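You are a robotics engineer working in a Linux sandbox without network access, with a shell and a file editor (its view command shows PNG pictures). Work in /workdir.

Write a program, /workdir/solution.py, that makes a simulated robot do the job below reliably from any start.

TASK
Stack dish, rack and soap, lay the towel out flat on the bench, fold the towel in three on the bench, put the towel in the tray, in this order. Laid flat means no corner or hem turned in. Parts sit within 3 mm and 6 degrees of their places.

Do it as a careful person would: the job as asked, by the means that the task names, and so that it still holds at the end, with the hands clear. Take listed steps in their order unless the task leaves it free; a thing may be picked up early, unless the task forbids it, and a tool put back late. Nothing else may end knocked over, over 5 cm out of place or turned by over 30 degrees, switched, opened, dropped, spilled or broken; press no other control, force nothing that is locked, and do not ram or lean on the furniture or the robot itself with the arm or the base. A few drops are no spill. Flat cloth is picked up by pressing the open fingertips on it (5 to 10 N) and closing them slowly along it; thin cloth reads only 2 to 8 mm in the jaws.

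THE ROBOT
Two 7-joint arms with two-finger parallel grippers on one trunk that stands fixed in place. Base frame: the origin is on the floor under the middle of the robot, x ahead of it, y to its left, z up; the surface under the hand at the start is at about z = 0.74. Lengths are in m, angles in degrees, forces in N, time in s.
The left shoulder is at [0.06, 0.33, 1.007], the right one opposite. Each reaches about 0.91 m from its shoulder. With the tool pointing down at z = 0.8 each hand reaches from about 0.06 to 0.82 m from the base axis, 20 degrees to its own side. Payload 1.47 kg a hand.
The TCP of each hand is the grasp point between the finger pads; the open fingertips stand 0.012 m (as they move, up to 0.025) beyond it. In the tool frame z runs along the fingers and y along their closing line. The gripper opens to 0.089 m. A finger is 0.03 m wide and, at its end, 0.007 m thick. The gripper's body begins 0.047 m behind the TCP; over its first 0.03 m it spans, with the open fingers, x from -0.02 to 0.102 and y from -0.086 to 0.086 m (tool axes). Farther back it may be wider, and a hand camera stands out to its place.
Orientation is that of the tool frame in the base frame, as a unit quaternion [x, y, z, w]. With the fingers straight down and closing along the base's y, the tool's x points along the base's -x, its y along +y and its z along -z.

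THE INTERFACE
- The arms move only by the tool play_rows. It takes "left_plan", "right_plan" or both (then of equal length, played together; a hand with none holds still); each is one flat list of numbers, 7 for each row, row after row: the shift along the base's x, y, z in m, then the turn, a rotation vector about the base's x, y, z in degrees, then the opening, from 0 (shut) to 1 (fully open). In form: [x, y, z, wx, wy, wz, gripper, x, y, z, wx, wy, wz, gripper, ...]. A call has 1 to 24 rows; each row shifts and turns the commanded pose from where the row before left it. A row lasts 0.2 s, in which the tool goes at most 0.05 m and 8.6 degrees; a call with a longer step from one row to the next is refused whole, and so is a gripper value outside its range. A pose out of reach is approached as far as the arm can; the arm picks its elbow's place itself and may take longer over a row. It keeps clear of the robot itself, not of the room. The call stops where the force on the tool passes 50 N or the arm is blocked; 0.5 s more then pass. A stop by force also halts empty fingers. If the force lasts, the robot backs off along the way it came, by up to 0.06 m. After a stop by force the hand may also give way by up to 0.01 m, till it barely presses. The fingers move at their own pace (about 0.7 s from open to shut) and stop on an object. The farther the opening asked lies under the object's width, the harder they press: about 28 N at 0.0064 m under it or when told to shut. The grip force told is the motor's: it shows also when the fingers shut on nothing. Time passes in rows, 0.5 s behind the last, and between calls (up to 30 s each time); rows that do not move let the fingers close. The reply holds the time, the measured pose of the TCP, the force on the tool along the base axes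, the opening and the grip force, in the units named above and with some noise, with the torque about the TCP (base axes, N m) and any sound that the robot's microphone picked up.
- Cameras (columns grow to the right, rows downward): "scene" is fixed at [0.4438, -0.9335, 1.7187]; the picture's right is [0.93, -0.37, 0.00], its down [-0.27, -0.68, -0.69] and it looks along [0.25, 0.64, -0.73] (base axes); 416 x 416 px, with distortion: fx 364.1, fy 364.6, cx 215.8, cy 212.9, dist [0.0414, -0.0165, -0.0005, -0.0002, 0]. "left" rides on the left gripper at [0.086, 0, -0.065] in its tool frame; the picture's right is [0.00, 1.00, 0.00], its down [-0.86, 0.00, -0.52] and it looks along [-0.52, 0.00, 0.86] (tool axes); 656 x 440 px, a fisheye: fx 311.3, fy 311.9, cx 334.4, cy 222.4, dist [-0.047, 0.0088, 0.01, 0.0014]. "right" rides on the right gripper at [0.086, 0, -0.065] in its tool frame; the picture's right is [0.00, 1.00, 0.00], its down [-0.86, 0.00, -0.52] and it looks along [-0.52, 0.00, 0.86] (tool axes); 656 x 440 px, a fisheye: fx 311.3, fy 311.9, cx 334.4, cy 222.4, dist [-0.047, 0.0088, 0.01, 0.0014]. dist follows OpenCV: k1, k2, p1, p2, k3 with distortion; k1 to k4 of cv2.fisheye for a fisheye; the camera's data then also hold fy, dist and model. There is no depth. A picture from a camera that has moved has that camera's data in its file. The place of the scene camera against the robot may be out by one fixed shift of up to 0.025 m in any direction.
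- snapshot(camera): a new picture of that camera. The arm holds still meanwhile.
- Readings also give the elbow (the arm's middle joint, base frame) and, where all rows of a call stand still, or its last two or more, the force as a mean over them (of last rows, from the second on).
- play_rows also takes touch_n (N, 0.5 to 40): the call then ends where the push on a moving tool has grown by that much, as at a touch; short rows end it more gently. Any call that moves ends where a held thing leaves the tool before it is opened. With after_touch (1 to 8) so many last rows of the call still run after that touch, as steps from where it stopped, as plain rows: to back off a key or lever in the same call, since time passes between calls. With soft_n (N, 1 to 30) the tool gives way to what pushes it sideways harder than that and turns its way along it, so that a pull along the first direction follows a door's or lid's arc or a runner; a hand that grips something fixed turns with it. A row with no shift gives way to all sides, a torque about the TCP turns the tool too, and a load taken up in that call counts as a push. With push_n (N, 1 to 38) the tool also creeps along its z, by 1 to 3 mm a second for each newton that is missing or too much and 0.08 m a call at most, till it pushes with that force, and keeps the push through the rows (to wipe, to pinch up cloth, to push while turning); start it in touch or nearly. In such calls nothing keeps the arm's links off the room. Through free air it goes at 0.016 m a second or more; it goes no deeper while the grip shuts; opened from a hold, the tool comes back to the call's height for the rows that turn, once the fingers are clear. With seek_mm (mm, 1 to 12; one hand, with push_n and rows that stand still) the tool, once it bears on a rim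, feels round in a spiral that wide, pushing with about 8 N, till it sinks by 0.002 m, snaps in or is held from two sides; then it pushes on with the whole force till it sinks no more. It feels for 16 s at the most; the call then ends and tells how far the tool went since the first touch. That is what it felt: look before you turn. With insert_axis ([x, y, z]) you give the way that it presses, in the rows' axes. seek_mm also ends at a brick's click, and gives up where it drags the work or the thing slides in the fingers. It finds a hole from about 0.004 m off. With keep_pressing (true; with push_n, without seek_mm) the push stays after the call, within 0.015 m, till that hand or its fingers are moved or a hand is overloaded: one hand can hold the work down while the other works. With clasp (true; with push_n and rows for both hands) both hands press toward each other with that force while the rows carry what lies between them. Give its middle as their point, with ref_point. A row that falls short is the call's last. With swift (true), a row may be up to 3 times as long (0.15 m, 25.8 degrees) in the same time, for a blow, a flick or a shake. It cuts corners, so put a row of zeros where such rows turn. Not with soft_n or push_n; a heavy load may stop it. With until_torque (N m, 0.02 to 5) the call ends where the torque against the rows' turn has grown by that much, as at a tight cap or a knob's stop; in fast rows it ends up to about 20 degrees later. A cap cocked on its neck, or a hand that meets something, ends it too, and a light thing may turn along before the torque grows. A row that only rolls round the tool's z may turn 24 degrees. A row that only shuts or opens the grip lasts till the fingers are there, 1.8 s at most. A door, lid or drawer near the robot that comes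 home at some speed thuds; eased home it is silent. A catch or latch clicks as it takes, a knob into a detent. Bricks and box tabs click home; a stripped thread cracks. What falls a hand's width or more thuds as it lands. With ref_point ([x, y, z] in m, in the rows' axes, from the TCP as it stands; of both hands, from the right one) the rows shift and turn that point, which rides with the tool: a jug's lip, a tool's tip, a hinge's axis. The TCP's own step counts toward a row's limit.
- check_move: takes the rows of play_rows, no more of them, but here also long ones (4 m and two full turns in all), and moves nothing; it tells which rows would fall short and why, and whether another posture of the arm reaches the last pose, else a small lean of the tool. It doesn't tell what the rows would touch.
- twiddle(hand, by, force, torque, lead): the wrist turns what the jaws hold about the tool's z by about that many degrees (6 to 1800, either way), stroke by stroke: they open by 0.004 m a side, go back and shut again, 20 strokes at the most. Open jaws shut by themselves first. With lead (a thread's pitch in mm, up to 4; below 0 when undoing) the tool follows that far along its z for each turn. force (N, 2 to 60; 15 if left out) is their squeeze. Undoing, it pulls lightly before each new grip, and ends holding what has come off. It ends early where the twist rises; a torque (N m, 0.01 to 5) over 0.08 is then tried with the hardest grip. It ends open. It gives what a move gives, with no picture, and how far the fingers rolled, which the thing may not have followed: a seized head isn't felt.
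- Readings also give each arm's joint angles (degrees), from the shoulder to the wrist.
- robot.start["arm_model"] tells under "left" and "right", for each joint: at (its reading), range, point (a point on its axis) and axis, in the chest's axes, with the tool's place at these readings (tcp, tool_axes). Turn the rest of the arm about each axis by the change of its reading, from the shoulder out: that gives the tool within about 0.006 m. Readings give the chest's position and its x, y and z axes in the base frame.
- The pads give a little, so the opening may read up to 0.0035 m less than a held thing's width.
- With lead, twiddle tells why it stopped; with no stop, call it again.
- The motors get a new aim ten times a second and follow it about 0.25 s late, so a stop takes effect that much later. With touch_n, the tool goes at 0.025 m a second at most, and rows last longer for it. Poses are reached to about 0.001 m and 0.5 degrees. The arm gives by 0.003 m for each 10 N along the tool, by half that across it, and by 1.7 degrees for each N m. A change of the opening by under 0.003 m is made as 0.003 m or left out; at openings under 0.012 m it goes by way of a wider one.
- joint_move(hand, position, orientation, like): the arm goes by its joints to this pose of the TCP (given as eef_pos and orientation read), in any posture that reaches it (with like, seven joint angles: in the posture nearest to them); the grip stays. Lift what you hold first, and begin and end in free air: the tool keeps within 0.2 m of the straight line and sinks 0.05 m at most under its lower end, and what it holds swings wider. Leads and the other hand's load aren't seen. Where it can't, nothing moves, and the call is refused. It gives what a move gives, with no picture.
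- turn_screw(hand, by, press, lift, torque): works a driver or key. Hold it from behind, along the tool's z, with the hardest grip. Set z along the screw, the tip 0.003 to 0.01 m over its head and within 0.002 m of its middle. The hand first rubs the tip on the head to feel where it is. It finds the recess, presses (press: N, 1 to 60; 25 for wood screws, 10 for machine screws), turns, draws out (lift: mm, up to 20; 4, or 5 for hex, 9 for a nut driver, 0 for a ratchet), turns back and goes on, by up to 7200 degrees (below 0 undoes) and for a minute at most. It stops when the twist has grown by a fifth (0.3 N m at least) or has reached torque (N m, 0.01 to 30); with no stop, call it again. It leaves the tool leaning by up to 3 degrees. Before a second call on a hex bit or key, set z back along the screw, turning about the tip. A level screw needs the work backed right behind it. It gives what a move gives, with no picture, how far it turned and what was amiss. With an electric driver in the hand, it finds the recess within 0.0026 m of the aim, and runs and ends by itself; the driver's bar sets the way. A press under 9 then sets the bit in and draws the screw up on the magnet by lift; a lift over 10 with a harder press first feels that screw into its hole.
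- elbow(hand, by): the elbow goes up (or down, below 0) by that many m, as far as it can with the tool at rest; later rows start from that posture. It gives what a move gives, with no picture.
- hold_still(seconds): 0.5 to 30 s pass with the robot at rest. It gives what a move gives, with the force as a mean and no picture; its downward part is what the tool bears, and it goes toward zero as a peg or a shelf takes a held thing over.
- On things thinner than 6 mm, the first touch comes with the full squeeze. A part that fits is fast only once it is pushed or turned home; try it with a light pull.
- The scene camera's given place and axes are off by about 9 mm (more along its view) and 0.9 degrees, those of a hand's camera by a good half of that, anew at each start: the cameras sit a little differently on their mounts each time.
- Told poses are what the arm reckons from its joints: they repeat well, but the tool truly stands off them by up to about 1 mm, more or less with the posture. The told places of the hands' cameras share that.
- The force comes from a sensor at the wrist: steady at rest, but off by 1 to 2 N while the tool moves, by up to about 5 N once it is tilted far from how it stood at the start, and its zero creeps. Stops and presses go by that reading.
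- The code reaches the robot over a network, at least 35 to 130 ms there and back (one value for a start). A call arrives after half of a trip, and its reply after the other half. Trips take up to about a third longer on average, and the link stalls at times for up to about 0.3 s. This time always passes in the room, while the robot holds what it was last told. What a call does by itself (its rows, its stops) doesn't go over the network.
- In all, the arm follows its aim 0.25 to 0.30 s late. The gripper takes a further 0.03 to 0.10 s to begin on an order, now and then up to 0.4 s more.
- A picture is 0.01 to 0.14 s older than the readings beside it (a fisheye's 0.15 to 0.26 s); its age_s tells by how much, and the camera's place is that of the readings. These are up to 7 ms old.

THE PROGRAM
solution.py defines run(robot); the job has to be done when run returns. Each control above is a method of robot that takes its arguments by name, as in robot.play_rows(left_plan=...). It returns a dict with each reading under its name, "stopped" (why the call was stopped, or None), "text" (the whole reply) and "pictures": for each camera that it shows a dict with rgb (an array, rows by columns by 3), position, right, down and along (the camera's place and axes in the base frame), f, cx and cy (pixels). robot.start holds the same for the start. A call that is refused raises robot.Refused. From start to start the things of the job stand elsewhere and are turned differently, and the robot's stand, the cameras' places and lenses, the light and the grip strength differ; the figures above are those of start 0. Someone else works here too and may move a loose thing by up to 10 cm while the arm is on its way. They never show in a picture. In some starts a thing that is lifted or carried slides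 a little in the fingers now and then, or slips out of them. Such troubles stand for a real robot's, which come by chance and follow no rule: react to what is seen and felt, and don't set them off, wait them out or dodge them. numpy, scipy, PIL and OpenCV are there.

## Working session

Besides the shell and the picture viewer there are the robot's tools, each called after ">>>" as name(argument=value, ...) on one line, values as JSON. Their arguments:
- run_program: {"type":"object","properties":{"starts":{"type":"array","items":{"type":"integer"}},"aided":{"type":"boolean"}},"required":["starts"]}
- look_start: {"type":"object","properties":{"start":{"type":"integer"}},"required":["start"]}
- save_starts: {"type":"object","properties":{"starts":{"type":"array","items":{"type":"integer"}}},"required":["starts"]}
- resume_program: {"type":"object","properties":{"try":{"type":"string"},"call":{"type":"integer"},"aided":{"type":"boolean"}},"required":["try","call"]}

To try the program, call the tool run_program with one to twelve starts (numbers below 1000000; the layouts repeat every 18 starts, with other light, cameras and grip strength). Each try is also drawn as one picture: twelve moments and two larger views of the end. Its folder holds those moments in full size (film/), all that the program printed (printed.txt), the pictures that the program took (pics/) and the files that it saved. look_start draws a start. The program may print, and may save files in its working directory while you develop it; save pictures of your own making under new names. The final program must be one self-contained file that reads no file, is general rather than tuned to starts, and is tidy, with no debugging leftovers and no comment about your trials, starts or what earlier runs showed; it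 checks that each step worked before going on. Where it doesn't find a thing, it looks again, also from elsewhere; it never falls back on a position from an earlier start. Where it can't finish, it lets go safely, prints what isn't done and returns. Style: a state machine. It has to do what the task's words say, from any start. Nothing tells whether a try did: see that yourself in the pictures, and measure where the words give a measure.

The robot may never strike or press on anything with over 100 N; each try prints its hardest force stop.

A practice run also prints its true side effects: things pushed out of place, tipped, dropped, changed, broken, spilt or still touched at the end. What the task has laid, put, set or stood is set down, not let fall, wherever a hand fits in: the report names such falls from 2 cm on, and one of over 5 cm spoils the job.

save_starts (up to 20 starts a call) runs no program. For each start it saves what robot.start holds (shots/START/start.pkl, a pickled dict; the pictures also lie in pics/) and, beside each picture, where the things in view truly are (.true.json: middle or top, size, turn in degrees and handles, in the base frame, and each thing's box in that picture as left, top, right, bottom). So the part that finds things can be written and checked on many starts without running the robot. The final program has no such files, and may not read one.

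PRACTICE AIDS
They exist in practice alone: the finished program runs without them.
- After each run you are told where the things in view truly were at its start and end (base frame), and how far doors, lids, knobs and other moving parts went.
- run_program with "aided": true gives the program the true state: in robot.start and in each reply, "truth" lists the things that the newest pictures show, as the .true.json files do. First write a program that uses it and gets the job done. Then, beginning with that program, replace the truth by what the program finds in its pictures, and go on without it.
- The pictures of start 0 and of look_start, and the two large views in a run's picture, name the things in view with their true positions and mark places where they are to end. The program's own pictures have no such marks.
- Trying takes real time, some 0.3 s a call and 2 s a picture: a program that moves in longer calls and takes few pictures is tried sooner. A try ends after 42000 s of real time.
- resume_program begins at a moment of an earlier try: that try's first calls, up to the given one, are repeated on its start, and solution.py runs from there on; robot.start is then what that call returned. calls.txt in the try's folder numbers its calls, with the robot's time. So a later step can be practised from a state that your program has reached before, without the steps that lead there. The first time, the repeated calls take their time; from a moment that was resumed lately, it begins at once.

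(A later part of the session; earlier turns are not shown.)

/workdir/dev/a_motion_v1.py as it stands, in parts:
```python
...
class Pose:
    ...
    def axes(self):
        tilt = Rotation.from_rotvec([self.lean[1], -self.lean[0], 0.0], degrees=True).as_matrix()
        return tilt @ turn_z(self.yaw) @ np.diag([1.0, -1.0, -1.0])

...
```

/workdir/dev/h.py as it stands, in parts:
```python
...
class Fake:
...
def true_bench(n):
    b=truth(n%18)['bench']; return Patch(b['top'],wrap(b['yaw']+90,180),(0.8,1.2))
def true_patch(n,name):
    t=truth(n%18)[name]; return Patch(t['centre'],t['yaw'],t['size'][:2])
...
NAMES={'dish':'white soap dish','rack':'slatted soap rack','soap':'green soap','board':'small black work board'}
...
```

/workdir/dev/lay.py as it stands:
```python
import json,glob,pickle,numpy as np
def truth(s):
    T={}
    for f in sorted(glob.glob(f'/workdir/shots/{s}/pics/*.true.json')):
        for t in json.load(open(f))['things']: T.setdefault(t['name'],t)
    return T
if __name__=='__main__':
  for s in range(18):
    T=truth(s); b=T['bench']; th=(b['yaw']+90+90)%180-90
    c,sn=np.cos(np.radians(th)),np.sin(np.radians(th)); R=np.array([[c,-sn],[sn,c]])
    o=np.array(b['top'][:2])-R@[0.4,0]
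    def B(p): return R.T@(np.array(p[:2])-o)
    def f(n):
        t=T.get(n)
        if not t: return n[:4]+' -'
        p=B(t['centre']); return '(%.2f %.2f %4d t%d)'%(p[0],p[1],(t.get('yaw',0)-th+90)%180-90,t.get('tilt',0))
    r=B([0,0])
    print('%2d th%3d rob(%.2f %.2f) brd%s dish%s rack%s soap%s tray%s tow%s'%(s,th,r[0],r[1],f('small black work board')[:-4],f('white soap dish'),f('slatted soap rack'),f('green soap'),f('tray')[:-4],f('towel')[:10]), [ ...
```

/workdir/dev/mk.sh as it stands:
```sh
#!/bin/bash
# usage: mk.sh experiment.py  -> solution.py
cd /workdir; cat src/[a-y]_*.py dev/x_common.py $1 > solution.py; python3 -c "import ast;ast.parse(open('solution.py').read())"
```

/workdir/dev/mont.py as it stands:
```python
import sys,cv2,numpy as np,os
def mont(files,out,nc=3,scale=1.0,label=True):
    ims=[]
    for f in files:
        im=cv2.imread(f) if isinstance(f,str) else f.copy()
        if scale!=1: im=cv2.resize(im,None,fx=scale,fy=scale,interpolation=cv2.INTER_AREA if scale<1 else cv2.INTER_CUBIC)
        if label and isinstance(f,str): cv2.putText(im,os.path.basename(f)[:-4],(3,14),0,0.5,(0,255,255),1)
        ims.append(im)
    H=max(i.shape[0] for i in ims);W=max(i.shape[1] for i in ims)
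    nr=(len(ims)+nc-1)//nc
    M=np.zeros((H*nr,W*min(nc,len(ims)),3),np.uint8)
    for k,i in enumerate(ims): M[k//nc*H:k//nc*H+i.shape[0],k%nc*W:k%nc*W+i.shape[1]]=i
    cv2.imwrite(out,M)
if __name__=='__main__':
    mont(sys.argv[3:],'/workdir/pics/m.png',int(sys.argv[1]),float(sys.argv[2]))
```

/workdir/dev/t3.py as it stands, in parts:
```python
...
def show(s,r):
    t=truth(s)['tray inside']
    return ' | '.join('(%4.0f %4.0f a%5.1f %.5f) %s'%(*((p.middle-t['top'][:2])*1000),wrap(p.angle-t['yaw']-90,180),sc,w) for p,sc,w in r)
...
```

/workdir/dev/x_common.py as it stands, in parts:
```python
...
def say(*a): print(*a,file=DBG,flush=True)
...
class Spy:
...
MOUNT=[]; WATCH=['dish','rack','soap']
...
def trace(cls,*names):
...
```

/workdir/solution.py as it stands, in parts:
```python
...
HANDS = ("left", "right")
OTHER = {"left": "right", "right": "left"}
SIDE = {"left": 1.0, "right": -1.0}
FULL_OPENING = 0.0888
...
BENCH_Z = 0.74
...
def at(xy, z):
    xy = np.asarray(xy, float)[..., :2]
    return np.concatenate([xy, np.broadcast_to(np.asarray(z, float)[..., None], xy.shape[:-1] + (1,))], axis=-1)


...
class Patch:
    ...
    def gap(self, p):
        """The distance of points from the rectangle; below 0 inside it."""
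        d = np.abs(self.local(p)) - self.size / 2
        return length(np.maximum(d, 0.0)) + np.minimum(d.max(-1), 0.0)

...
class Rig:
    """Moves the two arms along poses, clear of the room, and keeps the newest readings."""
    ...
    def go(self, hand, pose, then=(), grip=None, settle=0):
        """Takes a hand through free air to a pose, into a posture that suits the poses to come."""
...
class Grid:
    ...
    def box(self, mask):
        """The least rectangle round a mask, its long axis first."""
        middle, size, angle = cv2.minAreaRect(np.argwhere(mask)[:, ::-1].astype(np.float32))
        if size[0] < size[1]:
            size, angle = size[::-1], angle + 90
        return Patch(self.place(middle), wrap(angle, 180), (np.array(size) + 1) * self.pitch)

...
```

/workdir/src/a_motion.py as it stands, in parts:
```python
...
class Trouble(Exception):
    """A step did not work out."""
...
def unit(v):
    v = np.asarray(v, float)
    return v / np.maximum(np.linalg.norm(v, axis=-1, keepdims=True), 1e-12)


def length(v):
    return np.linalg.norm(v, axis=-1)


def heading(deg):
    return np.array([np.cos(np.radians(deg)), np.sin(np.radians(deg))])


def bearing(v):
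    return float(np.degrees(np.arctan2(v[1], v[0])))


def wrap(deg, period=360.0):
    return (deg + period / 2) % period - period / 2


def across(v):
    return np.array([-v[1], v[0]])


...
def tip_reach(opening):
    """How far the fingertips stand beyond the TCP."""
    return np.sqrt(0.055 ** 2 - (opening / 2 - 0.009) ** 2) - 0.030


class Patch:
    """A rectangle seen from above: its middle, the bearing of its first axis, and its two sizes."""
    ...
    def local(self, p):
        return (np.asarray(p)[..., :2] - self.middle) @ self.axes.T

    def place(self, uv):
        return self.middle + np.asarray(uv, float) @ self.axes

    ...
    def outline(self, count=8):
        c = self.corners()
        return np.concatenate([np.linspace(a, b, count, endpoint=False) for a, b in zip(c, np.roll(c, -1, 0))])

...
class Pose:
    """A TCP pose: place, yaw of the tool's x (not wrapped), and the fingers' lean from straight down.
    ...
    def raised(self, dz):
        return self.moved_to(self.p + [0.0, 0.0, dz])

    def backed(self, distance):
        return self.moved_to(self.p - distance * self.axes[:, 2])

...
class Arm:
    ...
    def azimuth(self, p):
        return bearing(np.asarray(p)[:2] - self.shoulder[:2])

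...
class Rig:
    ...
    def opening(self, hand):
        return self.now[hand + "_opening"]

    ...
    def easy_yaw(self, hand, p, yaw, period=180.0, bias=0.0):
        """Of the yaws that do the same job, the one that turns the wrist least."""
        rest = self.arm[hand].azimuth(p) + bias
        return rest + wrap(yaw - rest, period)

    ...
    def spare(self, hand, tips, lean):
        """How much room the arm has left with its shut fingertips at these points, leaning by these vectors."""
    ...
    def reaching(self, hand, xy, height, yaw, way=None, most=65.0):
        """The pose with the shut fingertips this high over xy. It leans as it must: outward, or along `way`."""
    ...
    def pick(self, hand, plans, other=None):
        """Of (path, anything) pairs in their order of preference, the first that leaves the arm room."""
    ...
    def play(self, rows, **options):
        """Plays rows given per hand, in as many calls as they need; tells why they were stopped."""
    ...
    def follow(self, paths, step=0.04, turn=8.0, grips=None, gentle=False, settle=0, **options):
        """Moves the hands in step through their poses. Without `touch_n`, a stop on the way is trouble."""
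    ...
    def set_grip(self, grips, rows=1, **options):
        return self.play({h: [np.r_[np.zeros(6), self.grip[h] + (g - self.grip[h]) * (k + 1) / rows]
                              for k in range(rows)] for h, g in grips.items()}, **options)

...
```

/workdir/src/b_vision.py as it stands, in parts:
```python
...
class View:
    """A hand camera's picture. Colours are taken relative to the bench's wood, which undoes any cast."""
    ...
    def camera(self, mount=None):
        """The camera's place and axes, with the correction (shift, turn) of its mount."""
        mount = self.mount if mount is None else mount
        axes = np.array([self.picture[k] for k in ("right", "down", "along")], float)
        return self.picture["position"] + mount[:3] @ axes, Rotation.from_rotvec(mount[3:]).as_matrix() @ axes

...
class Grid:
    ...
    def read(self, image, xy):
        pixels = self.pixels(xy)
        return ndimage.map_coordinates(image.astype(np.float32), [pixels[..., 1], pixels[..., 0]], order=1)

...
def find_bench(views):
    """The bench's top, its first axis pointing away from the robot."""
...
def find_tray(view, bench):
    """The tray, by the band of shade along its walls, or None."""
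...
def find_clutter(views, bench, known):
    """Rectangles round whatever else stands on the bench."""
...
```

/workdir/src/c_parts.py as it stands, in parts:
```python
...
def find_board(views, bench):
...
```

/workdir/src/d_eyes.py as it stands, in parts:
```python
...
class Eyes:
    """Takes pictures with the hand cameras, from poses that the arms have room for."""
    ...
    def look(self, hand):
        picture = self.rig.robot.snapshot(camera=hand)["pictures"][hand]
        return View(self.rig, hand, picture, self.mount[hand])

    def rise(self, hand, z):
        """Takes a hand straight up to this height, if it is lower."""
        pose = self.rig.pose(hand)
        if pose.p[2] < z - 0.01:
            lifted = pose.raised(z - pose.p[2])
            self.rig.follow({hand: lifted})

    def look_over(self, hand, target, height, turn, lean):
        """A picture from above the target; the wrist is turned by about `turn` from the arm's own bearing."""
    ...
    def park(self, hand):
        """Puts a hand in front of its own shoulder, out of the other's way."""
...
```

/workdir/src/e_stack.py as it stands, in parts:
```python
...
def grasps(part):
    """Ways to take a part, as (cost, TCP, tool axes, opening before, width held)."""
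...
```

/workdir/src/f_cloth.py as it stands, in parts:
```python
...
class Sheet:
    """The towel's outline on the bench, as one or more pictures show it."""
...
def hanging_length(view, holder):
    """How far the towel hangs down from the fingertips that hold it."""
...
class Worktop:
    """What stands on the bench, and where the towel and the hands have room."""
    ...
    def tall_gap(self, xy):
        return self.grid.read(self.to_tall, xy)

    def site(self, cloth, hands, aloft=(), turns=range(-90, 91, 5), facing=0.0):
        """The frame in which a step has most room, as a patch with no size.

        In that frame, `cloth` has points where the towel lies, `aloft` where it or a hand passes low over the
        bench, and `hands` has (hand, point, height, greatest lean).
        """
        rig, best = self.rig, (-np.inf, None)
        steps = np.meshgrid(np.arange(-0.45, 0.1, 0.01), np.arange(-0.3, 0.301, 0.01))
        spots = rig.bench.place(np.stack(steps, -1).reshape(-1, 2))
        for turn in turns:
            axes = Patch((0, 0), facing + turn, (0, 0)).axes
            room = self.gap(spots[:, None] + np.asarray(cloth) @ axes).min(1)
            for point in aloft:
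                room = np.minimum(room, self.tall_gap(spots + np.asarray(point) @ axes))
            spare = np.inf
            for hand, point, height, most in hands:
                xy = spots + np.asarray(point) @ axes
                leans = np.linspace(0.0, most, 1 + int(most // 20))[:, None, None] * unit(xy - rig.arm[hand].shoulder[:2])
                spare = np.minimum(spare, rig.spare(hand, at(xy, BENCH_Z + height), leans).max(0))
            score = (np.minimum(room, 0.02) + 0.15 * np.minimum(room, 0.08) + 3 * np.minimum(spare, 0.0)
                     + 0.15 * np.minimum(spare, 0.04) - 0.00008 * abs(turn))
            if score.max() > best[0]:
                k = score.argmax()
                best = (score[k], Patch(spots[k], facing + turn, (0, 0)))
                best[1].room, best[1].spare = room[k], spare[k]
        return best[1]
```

```bash
cd /workdir && cat > src/g_open.py <<'EOF'


# ---------------------------------------------------------------- holding the towel

TIP_INSET, TIP_OPENING = 0.035, 0.075
HEM_INSET, HEM_DRIFT, HEM_OPENING = 0.02, 0.025, 0.05
HANG_HEIGHT = 0.52
TALL_TOP = BENCH_Z + 0.075


class Hands:
    """Pinches, carries and lets go of cloth."""

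    def __init__(self, rig, eyes, top):
        self.rig, self.eyes, self.top = rig, eyes, top
        self.flip = dict.fromkeys(HANDS, 0.0)
        self.middle = top.site([(0.0, 0.0)], [(h, (0.0, 0.0), 0.0, 20) for h in HANDS], turns=[0]).middle

    def holding(self):
        return [h for h in HANDS if self.rig.grip[h] == 0 and self.rig.opening(h) > 0.0015]

    def apart(self):
        return length(self.rig.pose("left").tips() - self.rig.pose("right").tips())

    def overlook(self, target, angle=0.0):
        """The whole outline from above, with the hands clear."""
        rig = self.rig
        self.eyes.park("right")
        for yaw, height in ((angle - 90, 0.44), (angle - 90, 0.5), (angle, 0.5), (angle + 90, 0.5)):
            view = self.eyes.look_over("left", target, height, wrap(yaw - rig.arm["left"].azimuth(target)), 16)
            try:
                sheet = Sheet([view], rig.bench.place([-0.15, 0.0]), 0.55)
            except Trouble:
                target = self.middle
                continue
            if sheet.whole:
                break
            target = sheet.box.middle
        else:
            raise Trouble("the towel does not show as a whole")
        return sheet

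    def fits(self, hand, grasp, opening):
        """Whether the arm reaches a grasp, and the fingers and the gripper's body have room there."""
        fingers = grasp.p + np.array([(x, y * (opening / 2 + 0.008), 0.02) for x in (-0.015, 0.015) for y in (-1, 1)]) @ grasp.axes.T
        body = grasp.p + np.array([(x, y, -0.047) for x in (-0.02, 0.04, 0.102) for y in (-0.086, 0.0, 0.086)]) @ grasp.axes.T
        return (self.top.gap(fingers).min() > 0.003 and self.rig.spare(hand, grasp.tips(), grasp.lean) > -0.006
                and ((self.top.tall_gap(body) > 0.015) | (body[:, 2] > TALL_TOP)).all())

    def grasp(self, hand, xy, yaw, opening, most=25.0):
        """The pose that sets the open fingertips on the cloth at xy; it leans only about their closing line."""
        pose = self.rig.reaching(hand, xy, 0.008, yaw, heading(yaw), most)
        return pose.backed(tip_reach(opening) - SHUT_TIP).raised(0.015 * np.sin(np.radians(length(pose.lean))))

    def tip_grasp(self, hand, tip):
        """The grasp across a tip, with the camera outside it if that can be; or None."""
        xy, rig = tip.p - TIP_INSET * tip.out, self.rig
        for flip in (0.0, 180.0):
            yaw = rig.easy_yaw(hand, xy, bearing(tip.out) + flip, 360.0)
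            grasp = self.grasp(hand, xy, yaw, TIP_OPENING)
            if abs(yaw - rig.arm[hand].azimuth(xy)) < 158 and self.fits(hand, grasp, TIP_OPENING):
                return grasp
        return None

    def pinch(self, grasps, opening, drift=(0.0, 0.0), force=7.0):
        """Presses the open fingertips on the cloth and shuts them slowly; tells whether all of them caught it."""
        rig, share = self.rig, opening / FULL_OPENING
        rig.follow({h: grasp.backed(0.025) for h, grasp in grasps.items()}, step=0.02, grips=dict.fromkeys(grasps, share), settle=1)
        rig.follow(grasps, step=0.005, touch_n=4)
        rows = [np.r_[np.zeros(6), share]] * 4 + [np.r_[np.divide(drift, 8), np.zeros(4), share * k / 8] for k in range(7, -1, -1)]
        rig.play(dict.fromkeys(grasps, rows + [np.zeros(7)]), push_n=force)
        rig.follow({h: rig.pose(h).raised(0.02) for h in grasps}, step=0.01)
        return set(grasps) <= set(self.holding())

    def take_tip(self, hand, tip, cost):
        """Pinches the tip that has the least cost, once two looks agree on it."""
        rig, height, misses = self.rig, 0.13, 0
        for _ in range(7):
            grasp = self.tip_grasp(hand, tip)
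            if grasp is None:
                raise Trouble("the towel's tip is out of reach")
            self.eyes.rise(hand, grasp.p[2] + height)
            rig.go(hand, grasp.raised(height), [grasp], grip=TIP_OPENING / FULL_OPENING, settle=2)
            tips = [t for t in Sheet([self.eyes.look(hand)], tip.p, 0.25).tips() if self.tip_grasp(hand, t)]
            if not tips:
                raise Trouble("no tip of the towel shows")
            before, tip = tip, min(tips, key=lambda t: cost(t, tip))
            if height < 0.1 and length(tip.p - before.p) < 0.015:
                grasp = self.tip_grasp(hand, tip)
                self.flip[hand] = 0.0 if heading(grasp.yaw) @ tip.out > 0 else 180.0
                if self.pinch({hand: grasp}, TIP_OPENING):
                    return
                misses += 1
                if misses == 2:
                    break
            height = 0.065 if length(tip.p - before.p) < 0.08 or height > 0.1 else 0.13
            cost = nearness
        raise Trouble("the towel's tip was not caught")

    def held_at(self, hand, xy, height, out, way=None):
        """The pose that holds the pinched tip this high over xy, pointing along the bearing `out` as far as may be."""
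        rest = self.rig.arm[hand].azimuth(xy)
        now = self.rig.pose(hand).yaw
        yaw = np.clip(now + wrap(out - self.flip[hand] - now), rest - 140, rest + 140)
        return self.rig.reaching(hand, xy, height, yaw, way)

    def carry(self, paths, step=0.03, **options):
        """Moves hands that hold the cloth, and sees that they still do."""
        stopped = self.rig.follow(paths, step=step, **options)
        if not set(paths) <= set(self.holding()):
            raise Trouble("the towel has slipped out")
        return stopped

    def let_go(self, hands, opening=0.04):
        rig = self.rig
        rig.set_grip(dict.fromkeys(hands, opening / FULL_OPENING), rows=3)
        rig.follow({h: rig.pose(h).raised(0.08) for h in hands}, step=0.02)

    def sink(self, hands):
        """Lowers the hands that hold the towel till it lies in the middle of the bench."""
        paths = {}
        for hand in hands:
            pose, xy = self.rig.pose(hand), self.middle + [0.0, 0.09 * SIDE[hand] * (len(hands) - 1)]
            height = max(pose.tips()[2] - BENCH_Z, 0.1)
            paths[hand] = [self.rig.reaching(hand, xy, h, pose.yaw) for h in (height, 0.03)]
        self.rig.follow(paths, step=0.03, gentle=True)

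    def put_down(self):
        """After trouble: lays down what is still held, and opens both hands clear of it."""
        if self.holding():
            self.sink(self.holding())
        shut = [h for h in HANDS if self.rig.grip[h] < 0.2]
        if shut:
            self.let_go(shut)


def nearness(tip, before):
    return length(tip.p - before.p)


# ---------------------------------------------------------------- opening the towel

class Opener:
    """Gets from a heap to two neighbouring corners, by way of the corners that hang lowest."""

    def __init__(self, hands):
        self.hands, self.rig, self.eyes, self.top = hands, hands.rig, hands.eyes, hands.top
        self.holder = self.drop = self.peak = None
        self.trails = {h: self.trail_site(h) for h in HANDS}
        ends = [(h, (u, 0.22 * SIDE[h]), height, 50) for h in HANDS for u, height in ((0.0, 0.1), (0.25, 0.3))]
        self.across = self.top.site([(0.07, 0.17), (0.07, -0.17), (0.27, 0.1), (0.27, -0.1)],
                                    ends + [(h, (0.18, -0.07 * SIDE[h]), 0.0, 15) for h in HANDS],
                                    aloft=[(0.0, 0.25), (0.1, 0.23), (0.2, 0.22), (0.0, -0.25), (0.2, -0.22)])

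    def trail_site(self, hand):
        """Where this hand trails the towel toward its own side, so that the other can take the trailing tip."""
        cloth = [(-0.02, 0.0), (0.08, 0.09), (0.08, -0.09), (0.22, 0.12), (0.22, -0.12)]
        hands = [(hand, (0.0, 0.0), HANG_HEIGHT, 60), (hand, (0.29, 0.0), 0.1, 40), (OTHER[hand], (0.02, 0.0), 0.0, 0),
                 (OTHER[hand], (0.12, 0.0), 0.0, 0)]
        return self.top.site(cloth, hands, aloft=[(0.32, 0.08), (0.32, -0.08), (-0.06, 0.06), (-0.06, -0.06)],
                             turns=range(-70, 71, 10), facing=90 * SIDE[hand])

    def take_heap(self, sheet):
        """Pinches the heap where it comes to a point."""
        choices = [(abs(tip.spread - 80) / 30 - 15 * min(self.top.gap([tip.p])[0], 0.08) + length(grasp.lean) / 10
                    + abs(grasp.yaw - self.rig.arm[hand].azimuth(tip.p) - 60 * SIDE[hand]) / 200, hand, tip)
                   for tip in sheet.tips() for hand in HANDS for grasp in [self.hands.tip_grasp(hand, tip)] if grasp]
        if not choices:
            raise Trouble("the towel shows no tip within reach")
        _, self.holder, tip = min(choices, key=lambda choice: choice[0])
        if self.holder == "right":
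            self.eyes.park("left")
        self.hands.take_tip(self.holder, tip, nearness)

    def hang(self):
        """Lifts the towel till it hangs free, and measures it with the other hand's camera."""
        rig, hand, site = self.rig, self.holder, self.trails[self.holder]
        looker, plans = OTHER[hand], []
        for swing, distance, lean in itertools.product((50, 70, 30, 90), (0.27, 0.23), (35, 25)):
            way = heading(rig.arm[looker].azimuth(site.middle) - SIDE[looker] * swing)
            plans.append(([Pose(at(site.middle - distance * way, BENCH_Z + 0.26), bearing(way) + 90 * SIDE[looker], lean * way)],))
        pose = rig.pick(looker, plans)[0][0]
        self.eyes.rise(looker, BENCH_Z + 0.15)
        rig.go(looker, pose, grip=1.0)
        path = [self.hands.held_at(hand, site.place([u, 0.0]), height, site.angle) for u, height in ((0.13, 0.38), (0.0, HANG_HEIGHT))]
        self.hands.carry({hand: [rig.pose(hand).raised(0.04)] + path}, gentle=True, settle=4)
        self.drop = max(hanging_length(self.eyes.look(looker), rig.pose(hand).tips()), 0.22)

    def trail(self):
        """Lays the lowest tip on the bench, and pinches it with the other hand."""
        hand, site = self.holder, self.trails[self.holder]
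        path = [self.hands.held_at(hand, site.place([u, 0.0]), self.drop + dz, site.angle) for u, dz in ((0.0, 0.02), (0.29, -0.16))]
        self.hands.carry({hand: path}, gentle=True)
        guess = Tip(site.place([0.04, 0.0]), -site.axes[0], 90.0)
        self.hands.take_tip(OTHER[hand], guess, lambda tip, _: site.local(tip.p)[0] + 0.0005 * tip.spread)
        self.holder = OTHER[hand]

    def hand_over(self):
        """The hand that held the towel first lays its part down and lets go."""
        old = OTHER[self.holder]
        site = self.trails[old]
        self.hands.carry({old: self.hands.held_at(old, site.place([0.25, 0.0]), 0.04, site.angle)})
        self.hands.let_go([old])

    def stretch(self, frame, height, out, least, most):
        """Lifts the two pinched tips and draws them apart till the cloth is taut; tells how far apart they then are."""
        hands, rig = self.hands, self.rig

        def poses(width):
            return {h: hands.held_at(h, frame.place([0.0, SIDE[h] * width / 2]), height, frame.angle + SIDE[h] * out, frame.axes[0])
                    for h in HANDS}

        least = min(least, hands.apart())
        hands.carry({h: [rig.pose(h).raised(0.03), pose] for h, pose in poses(least).items()}, gentle=True, settle=2)
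        hands.carry(poses(most), step=0.004, touch_n=3)
        return hands.apart()

    def trail_peaks(self):
        """Lays the two corners that hang from the stretched diagonal on the bench."""
        site, half = self.across, self.hands.apart() / 2 - 0.004
        self.hands.carry({h: [self.hands.held_at(h, site.place([u, SIDE[h] * half]), height, site.angle + SIDE[h] * 90, site.axes[0])
                              for u, height in ((0.25, 0.28), (0.0, 0.1))] for h in HANDS}, gentle=True, settle=2)

    def take_peak(self):
        """Keeps the hand that is nearer to the better of these corners, and pinches that corner with the other."""
        hands, site = self.hands, self.across
        sheet = Sheet([self.eyes.look(h) for h in HANDS], site.place([0.15, 0.0]), 0.3)
        choices = []
        for tip in sheet.tips():
            u, v = site.local(tip.p)
            taker = "right" if v > 0 else "left"
            if u > 0.12 and abs(v) < 0.16 and hands.tip_grasp(taker, tip):
                choices.append((abs(tip.spread - 90) / 20 + abs(abs(v) - 0.07) / 0.03 - u / 0.03, taker, tip))
        if not choices:
            raise Trouble("no corner trails clearly")
        _, self.holder, tip = min(choices, key=lambda choice: choice[0])
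        side = SIDE[self.holder]
        hands.carry({self.holder: hands.held_at(self.holder, site.place([0.04, side * 0.14]), 0.04, site.angle + side * 90)})
        hands.let_go([self.holder])
        hands.take_tip(self.holder, tip, nearness)
EOF
cat > src/h_fold.py <<'EOF'


# ---------------------------------------------------------------- laying and folding

class Folder:
    """Lays the towel flat by a short hem, folds it and puts it in the tray."""

    def __init__(self, hands):
        self.hands, self.rig, self.eyes, self.top = hands, hands.rig, hands.eyes, hands.top
        reaches = [(h, (u, 0.125 * SIDE[h]), height, most) for h in HANDS
                   for u, height, most in ((0.16, 0.0, 25), (0.23, 0.37, 60), (-0.24, 0.43, 0), (0.05, 0.0, 0))]
        self.site = self.top.site(Patch((0, 0), 0, TOWEL_SIZE).outline(4), reaches)

    def lay(self, way):
        """Lays the towel out behind the held hem, which leads away from the robot (1) or toward it (-1)."""
        hands, site, half = self.hands, self.site, self.hands.apart() / 2 - 0.002
        steps = ((-0.245, 0.435), (-0.225, 0.355), (0.105, 0.055), (0.15, 0.007))
        hands.carry({h: [hands.held_at(h, site.place([way * u, SIDE[h] * half]), height, site.angle + SIDE[h] * 45, site.axes[0])
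                         for u, height in steps] for h in HANDS}, gentle=True)
        hands.let_go(HANDS)
EOF
cat > dev/f1.py <<'EOF'
WATCH[:]=['towel']
trace(Hands,'overlook','take_tip','pinch','let_go','put_down')
trace(Opener,'take_heap','hang','trail','hand_over','stretch','trail_peaks','take_peak')
trace(Folder,'lay')
def setup(robot):
    robot=Spy(robot); g=Rig(robot); eyes=Eyes(g); MOUNT.append(eyes.mount)
    V=[View(g,h,robot.start['pictures'][h],eyes.mount[h]) for h in HANDS]
    g.bench=find_bench(V); board=find_board(V,g.bench); tray=find_tray(V[1],g.bench)
    stack=Patch(board.middle,board.angle,(0.30,0.12))
    top=Worktop(g,[board,tray],[stack]+find_clutter(V,g.bench,[Patch(board.middle,board.angle,board.size+0.15),tray]))
    H=Hands(g,eyes,top)
    return robot,g,eyes,H,Opener(H),Folder(H)
def run(robot):
    robot,g,eyes,H,O,F=setup(robot)
    try:
        O.take_heap(H.overlook(H.middle))
        for k in range(4):
            O.hang(); say('DROP',O.drop); robot.snapshot(camera='scene')
            O.trail()
            if O.drop<0.41: O.hand_over(); continue
            d=O.stretch(Patch(O.across.place([0.2,0]),O.across.angle,(0,0)),0.33,90,0.36,0.49); robot.snapshot(camera='scene')
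            break
        O.trail_peaks(); O.take_peak()
        d=O.stretch(Patch(F.site.place([-0.12,0]),F.site.angle,(0,0)),0.44,45,0.19,0.30); robot.snapshot(camera='scene')
        if d>0.285: raise Trouble('long')
        F.lay(1)
        s=H.overlook(F.site.middle,F.site.angle)
        print('laid',show(s.box),round(s.area/0.12,3))
    except Trouble as e:
        print('trouble',e); H.put_down()
EOF
cat > dev/s1.py <<'EOF'
exec(open('/workdir/dev/h.py').read())
ims=[]
for s in range(18):
    g=Rig(Fake(s)); b=g.bench=true_bench(s); t=truth(s)['tray inside']; T=Patch(t['top'],t['yaw']+90,TRAY_SIZE); B=true_patch(s,NAMES['board'])
    B=Patch(B.middle,B.angle+90,B.size[::-1]); t0=time.time()
    top=Worktop(g,[T,B],[Patch(B.middle,B.angle,(0.28,0.12)),Patch(b.place([0.22,-0.43]),b.angle,(0.36,0.3))])
    H=Hands(g,Eyes(g),top); O=Opener(H); F=Folder(H)
    f=lambda p:'(%.2f %5.2f a%4.0f r%3.0f s%3.0f)'%(*(b.local(p.middle)+[0.4,0]),p.angle-b.angle,p.room*1000,p.spare*1000)
    print('%2d'%s,(b.local(H.middle)+[0.4,0]).round(2),'L',f(O.trails['left']),'R',f(O.trails['right']),'X',f(O.across),'F',f(F.site),'%.1f'%(time.time()-t0))
EOF
python3 dev/s1.py
```

```text
 0 [ 0.26 -0.12] L (0.34 -0.12 a  94 r 75 s 43) R (0.27  0.13 a -86 r 81 s 68) X (0.20  0.17 a -61 r 81 s 38) F (0.30  0.04 a   4 r 51 s 40) 1.3
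 1 [ 0.35 -0.16] L (0.35 -0.14 a  87 r 81 s 80) R (0.29  0.08 a -93 r 81 s125) X (0.18 -0.08 a  42 r 81 s 62) F (0.29  0.02 a  -3 r 82 s 49) 1.3
 2 [ 0.09 -0.12] L (0.15 -0.11 a  78 r 71 s102) R (0.25  0.13 a-102 r 84 s 70) X (-0.01  0.02 a  -2 r 46 s 60) F (0.27  0.02 a -12 r 42 s 34) 1.2
 3 [ 0.14 -0.11] L (0.06 -0.20 a  59 r 22 s  5) R (0.12  0.04 a -81 r 36 s 49) X (-0.05 -0.29 a  -6 r -9 s 24) F (0.21 -0.28 a -46 r-37 s  1) 1.2
 4 [ 0.08 -0.17] L (0.21 -0.13 a  92 r 78 s 88) R (0.20  0.10 a -88 r 85 s 84) X (0.20  0.16 a -53 r 86 s 46) F (0.31  0.03 a   2 r 78 s 40) 1.2
 5 [ 0.08 -0.15] L (0.21 -0.12 a  91 r 86 s142) R (0.20  0.08 a -89 r 81 s111) X (0.09  0.00 a   1 r 62 s 47) F (0.30  0.01 a   1 r 80 s 44) 1.2
 6 [ 0.22 -0.1 ] L (0.35 -0.09 a 101 r 79 s 36) R (0.22  0.13 a -89 r 80 s 95) X (0.21  0.18 a -44 r 80 s 42) F (0.29  0.04 a  -4 r 73 s 42) 1.2
 7 [ 0.08 -0.12] L (0.36 -0.09 a  93 r 76 s 42) R (0.19  0.11 a -87 r 82 s116) X (0.22  0.17 a -52 r 85 s 43) F (0.30  0.04 a   3 r 76 s 44) 1.2
 8 [ 0.1  -0.15] L (0.28 -0.10 a  92 r 80 s110) R (0.20  0.11 a -88 r 88 s104) X (0.22  0.16 a -53 r 81 s 41) F (0.31  0.04 a   2 r 80 s 39) 1.2
 9 [ 0.3  -0.12] L (0.33 -0.11 a  86 r 81 s 48) R (0.31  0.13 a -94 r 82 s 52) X (0.20  0.17 a -54 r 80 s 38) F (0.28  0.06 a  -4 r 63 s 51) 1.2
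10 [ 0.19 -0.19] L (0.26 -0.18 a  87 r 81 s 49) R (0.22  0.04 a -93 r 83 s 57) X (0.02  0.00 a  -3 r 81 s 52) F (0.29 -0.03 a  -3 r 82 s 41) 1.2
11 [ 0.3  -0.11] L (0.29 -0.09 a  87 r 78 s 80) R (0.30  0.12 a -93 r 81 s 46) X (0.20  0.19 a -63 r 80 s 52) F (0.29  0.06 a  -3 r 78 s 47) 1.2
12 [ 0.32 -0.08] L (0.39 -0.07 a 106 r 81 s 47) R (0.31  0.17 a -84 r 82 s 70) X (0.22  0.18 a -44 r 81 s 40) F (0.28  0.07 a  -4 r 65 s 56) 1.2
13 [ 0.29 -0.12] L (0.30 -0.10 a  94 r 81 s 61) R (0.23  0.11 a -96 r 82 s113) X (0.16 -0.07 a  49 r 73 s 42) F (0.29  0.05 a  -1 r 80 s 50) 1.3
14 [ 0.09 -0.13] L (0.22 -0.11 a  87 r 66 s107) R (0.22  0.13 a -93 r 87 s111) X (0.18  0.16 a -58 r 73 s 41) F (0.31  0.04 a   2 r 73 s 40) 1.2
15 [ 0.15 -0.17] L (0.24 -0.15 a  99 r 87 s 41) R (0.18  0.07 a -81 r 81 s 42) X (0.03 -0.01 a   9 r 72 s 26) F (0.29  0.01 a   4 r 80 s 42) 1.2
16 [ 0.35 -0.11] L (0.38 -0.10 a  91 r 76 s 40) R (0.33  0.13 a -89 r 80 s 66) X (0.21  0.19 a -64 r 79 s 42) F (0.31  0.04 a   1 r 43 s 38) 1.2
17 [ 0.32 -0.16] L (0.32 -0.14 a  81 r 80 s 56) R (0.28  0.07 a -99 r 81 s 86) X (0.01  0.03 a  -4 r 57 s 46) F (0.29  0.02 a  -4 r 80 s 43) 1.2
```

```bash
cd /workdir && python3 - <<'EOF'
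s=open('src/f_cloth.py').read()
s=s.replace('''        bench, and `hands` has (hand, point, height, greatest lean).''','''        bench, and `hands` has (hand, point, height, greatest lean, the frame's axis to lean along or None).''')
s=s.replace('''            for hand, point, height, most in hands:
                xy = spots + np.asarray(point) @ axes
                leans = np.linspace(0.0, most, 1 + int(most // 20))[:, None, None] * unit(xy - rig.arm[hand].shoulder[:2])
                spare = np.minimum(spare, rig.spare(hand, at(xy, BENCH_Z + height), leans).max(0))
            score = (np.minimum(room, 0.02) + 0.15 * np.minimum(room, 0.08) + 3 * np.minimum(spare, 0.0)
                     + 0.15 * np.minimum(spare, 0.04) - 0.00008 * abs(turn))''','''            for hand, point, height, most, along in hands:
                xy = spots + np.asarray(point) @ axes
                out = xy - rig.arm[hand].shoulder[:2]
                out = unit(out if along is None else np.outer(out @ axes[along], axes[along]))
                leans = np.linspace(0.0, most, 3)[:, None, None] * out
                spare = np.minimum(spare, rig.spare(hand, at(xy, BENCH_Z + height), leans).max(0))
            score = (np.minimum(room, 0.02) + 0.15 * np.minimum(room, 0.06) + 3 * np.minimum(spare, 0.0)
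                     + 0.15 * np.minimum(spare, 0.08) - 0.0002 * abs(turn))''')
open('src/f_cloth.py','w').write(s)
s=open('src/g_open.py').read()
s=s.replace("top.site([(0.0, 0.0)], [(h, (0.0, 0.0), 0.0, 20) for h in HANDS], turns=[0]).middle","top.site([0.17 * heading(a) for a in range(0, 360, 30)],\n                               [(h, (0.0, 0.0), 0.0, 30, None) for h in HANDS], turns=[0]).middle")
s=s.replace("height, 50) for h in HANDS for u, height in ((0.0, 0.1), (0.25, 0.3))]","height, 60, 0) for h in HANDS for u, height in ((0.0, 0.1), (0.25, 0.3))]")
s=s.replace("(0.18, -0.07 * SIDE[h]), 0.0, 15)","(0.18, -0.07 * SIDE[h]), 0.0, 22, 0)")
s=s.replace('''        hands = [(hand, (0.0, 0.0), HANG_HEIGHT, 60), (hand, (0.29, 0.0), 0.1, 40), (OTHER[hand], (0.02, 0.0), 0.0, 0),
                 (OTHER[hand], (0.12, 0.0), 0.0, 0)]''','''        hands = [(hand, (0.0, 0.0), HANG_HEIGHT, 60, None), (hand, (0.29, 0.0), 0.1, 40, None),
                 (OTHER[hand], (0.02, 0.0), 0.0, 0, None), (OTHER[hand], (0.12, 0.0), 0.0, 0, None)]''')
open('src/g_open.py','w').write(s)
s=open('src/h_fold.py').read()
s=s.replace('''        reaches = [(h, (u, 0.125 * SIDE[h]), height, most) for h in HANDS
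                   for u, height, most in ((0.16, 0.0, 25), (0.23, 0.37, 60), (-0.24, 0.43, 0), (0.05, 0.0, 0))]''','''        reaches = [(h, (u, 0.125 * SIDE[h]), *rest) for h in HANDS
                   for u, *rest in ((0.16, 0.0, 30, None), (0.23, 0.37, 65, None), (-0.23, 0.4, 65, None),
                                    (-0.18, 0.0, 32, 1), (0.06, 0.0, 15, 1))]''')
open('src/h_fold.py','w').write(s)
EOF
python3 dev/s1.py
```

```text
 0 [0.36 0.01] L (0.26 -0.12 a  94 r 61 s 94) R (0.24  0.11 a -86 r 61 s 82) X (0.08 -0.01 a   9 r 20 s104) F (0.26  0.04 a   4 r 48 s 90) 1.8
 1 [ 0.48 -0.04] L (0.35 -0.16 a  87 r 61 s 87) R (0.29  0.06 a -93 r 61 s112) X (0.17  0.00 a  -3 r 51 s113) F (0.27  0.00 a  -3 r 61 s 84) 1.8
 2 [0.23 0.03] L (0.14 -0.12 a  78 r 61 s116) R (0.23  0.11 a-102 r 65 s 93) X (0.01  0.01 a -12 r 33 s117) F (0.26  0.02 a -12 r 33 s 60) 1.7
 3 [ 0.19 -0.01] L (0.06 -0.20 a  59 r 22 s  5) R (0.11  0.01 a -81 r 26 s 68) X (-0.02 -0.05 a  -6 r 32 s  6) F (0.27  0.06 a -71 r 23 s  4) 1.7
 4 [0.23 0.01] L (0.19 -0.15 a  92 r 62 s 84) R (0.18  0.08 a -88 r 68 s 82) X (0.03 -0.04 a  12 r 55 s 77) F (0.28  0.03 a   2 r 73 s 83) 1.7
 5 [0.42 0.  ] L (0.19 -0.14 a  91 r 66 s138) R (0.18  0.06 a -89 r 63 s114) X (0.13  0.00 a   1 r 59 s 87) F (0.28  0.07 a   1 r 60 s 81) 1.7
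 6 [0.36 0.04] L (0.22 -0.10 a  91 r 60 s100) R (0.18  0.12 a -89 r 64 s 98) X (0.09  0.02 a   1 r 23 s 81) F (0.28  0.06 a   1 r 61 s 74) 1.8
 7 [0.23 0.04] L (0.20 -0.11 a  93 r 68 s121) R (0.17  0.09 a -87 r 62 s 98) X (0.06  0.00 a   8 r 36 s 77) F (0.28  0.04 a   3 r 71 s 81) 1.8
 8 [0.23 0.02] L (0.19 -0.13 a  92 r 62 s132) R (0.18  0.08 a -88 r 63 s108) X (0.15  0.00 a   2 r 38 s 78) F (0.31  0.05 a   2 r 70 s 62) 1.9
 9 [0.4 0. ] L (0.26 -0.11 a  86 r 60 s 86) R (0.24  0.13 a -94 r 62 s103) X (0.12  0.03 a  -4 r 23 s 84) F (0.27  0.06 a  -4 r 60 s 80) 1.9
10 [ 0.34 -0.06] L (0.17 -0.18 a  87 r 62 s 92) R (0.20  0.06 a -93 r 69 s 85) X (0.05 -0.02 a  -3 r 67 s 81) F (0.27  0.02 a  -3 r 62 s 81) 1.9
11 [0.39 0.03] L (0.22 -0.10 a  87 r 61 s111) R (0.22  0.11 a -93 r 61 s 98) X (0.08  0.04 a  -3 r 38 s115) F (0.27  0.04 a  -3 r 61 s 81) 1.8
12 [0.44 0.05] L (0.31 -0.08 a  96 r 60 s 93) R (0.26  0.15 a -84 r 61 s101) X (0.11  0.04 a   6 r 24 s101) F (0.27  0.08 a   1 r 58 s 86) 1.8
13 [0.3  0.03] L (0.18 -0.11 a  84 r 61 s141) R (0.21  0.09 a -96 r 60 s114) X (0.08  0.02 a  -6 r 30 s120) F (0.27  0.05 a  -6 r 55 s 80) 1.9
14 [0.34 0.05] L (0.17 -0.12 a  87 r 62 s125) R (0.20  0.10 a -93 r 60 s105) X (0.01  0.00 a   2 r 41 s 83) F (0.27  0.04 a  -3 r 62 s 83) 1.9
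15 [ 0.23 -0.03] L (0.22 -0.10 a  99 r 67 s 83) R (0.15  0.10 a -81 r 66 s 84) X (0.05 -0.01 a  14 r 60 s 70) F (0.28  0.07 a   4 r 61 s 75) 1.8
16 [0.44 0.02] L (0.31 -0.10 a  91 r 62 s100) R (0.26  0.12 a -89 r 60 s119) X (0.14 -0.02 a  21 r 26 s 99) F (0.24  0.05 a   1 r 37 s 83) 1.8
17 [ 0.4  -0.02] L (0.25 -0.15 a  81 r 61 s103) R (0.22  0.06 a -99 r 62 s118) X (0.14  0.01 a  -9 r 51 s101) F (0.27  0.04 a  -4 r 60 s 81) 1.8
```

```bash
cd /workdir && python3 - <<'EOF'
s=open('src/g_open.py').read()
i=s.index("        self.middle = top.site("); j=s.index("    def holding")
s=s[:i]+'''        reaches = [(h, (u, 0.125 * SIDE[h]), *rest) for h in HANDS
                   for u, *rest in ((0.16, 0.0, 30, None), (0.23, 0.37, 65, None), (-0.23, 0.4, 65, None),
                                    (-0.18, 0.0, 32, 1), (0.06, 0.0, 15, 1))]
        self.site = top.site(Patch((0, 0), 0, TOWEL_SIZE).outline(4), reaches)
        self.middle = self.site.place([-0.03, 0.0])

'''+s[j:]
s=s.replace("self.middle + [0.0, 0.09 * SIDE[hand] * (len(hands) - 1)]","self.site.place([-0.03, 0.09 * SIDE[hand] * (len(hands) - 1)])")
open('src/g_open.py','w').write(s)
s=open('src/h_fold.py').read()
i=s.index("        reaches = "); j=s.index("    def lay")
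s=s[:i]+"        self.site = hands.site\n\n"+s[j:]
open('src/h_fold.py','w').write(s)
EOF
dev/mk.sh dev/f1.py
```

```text
(no output)
```

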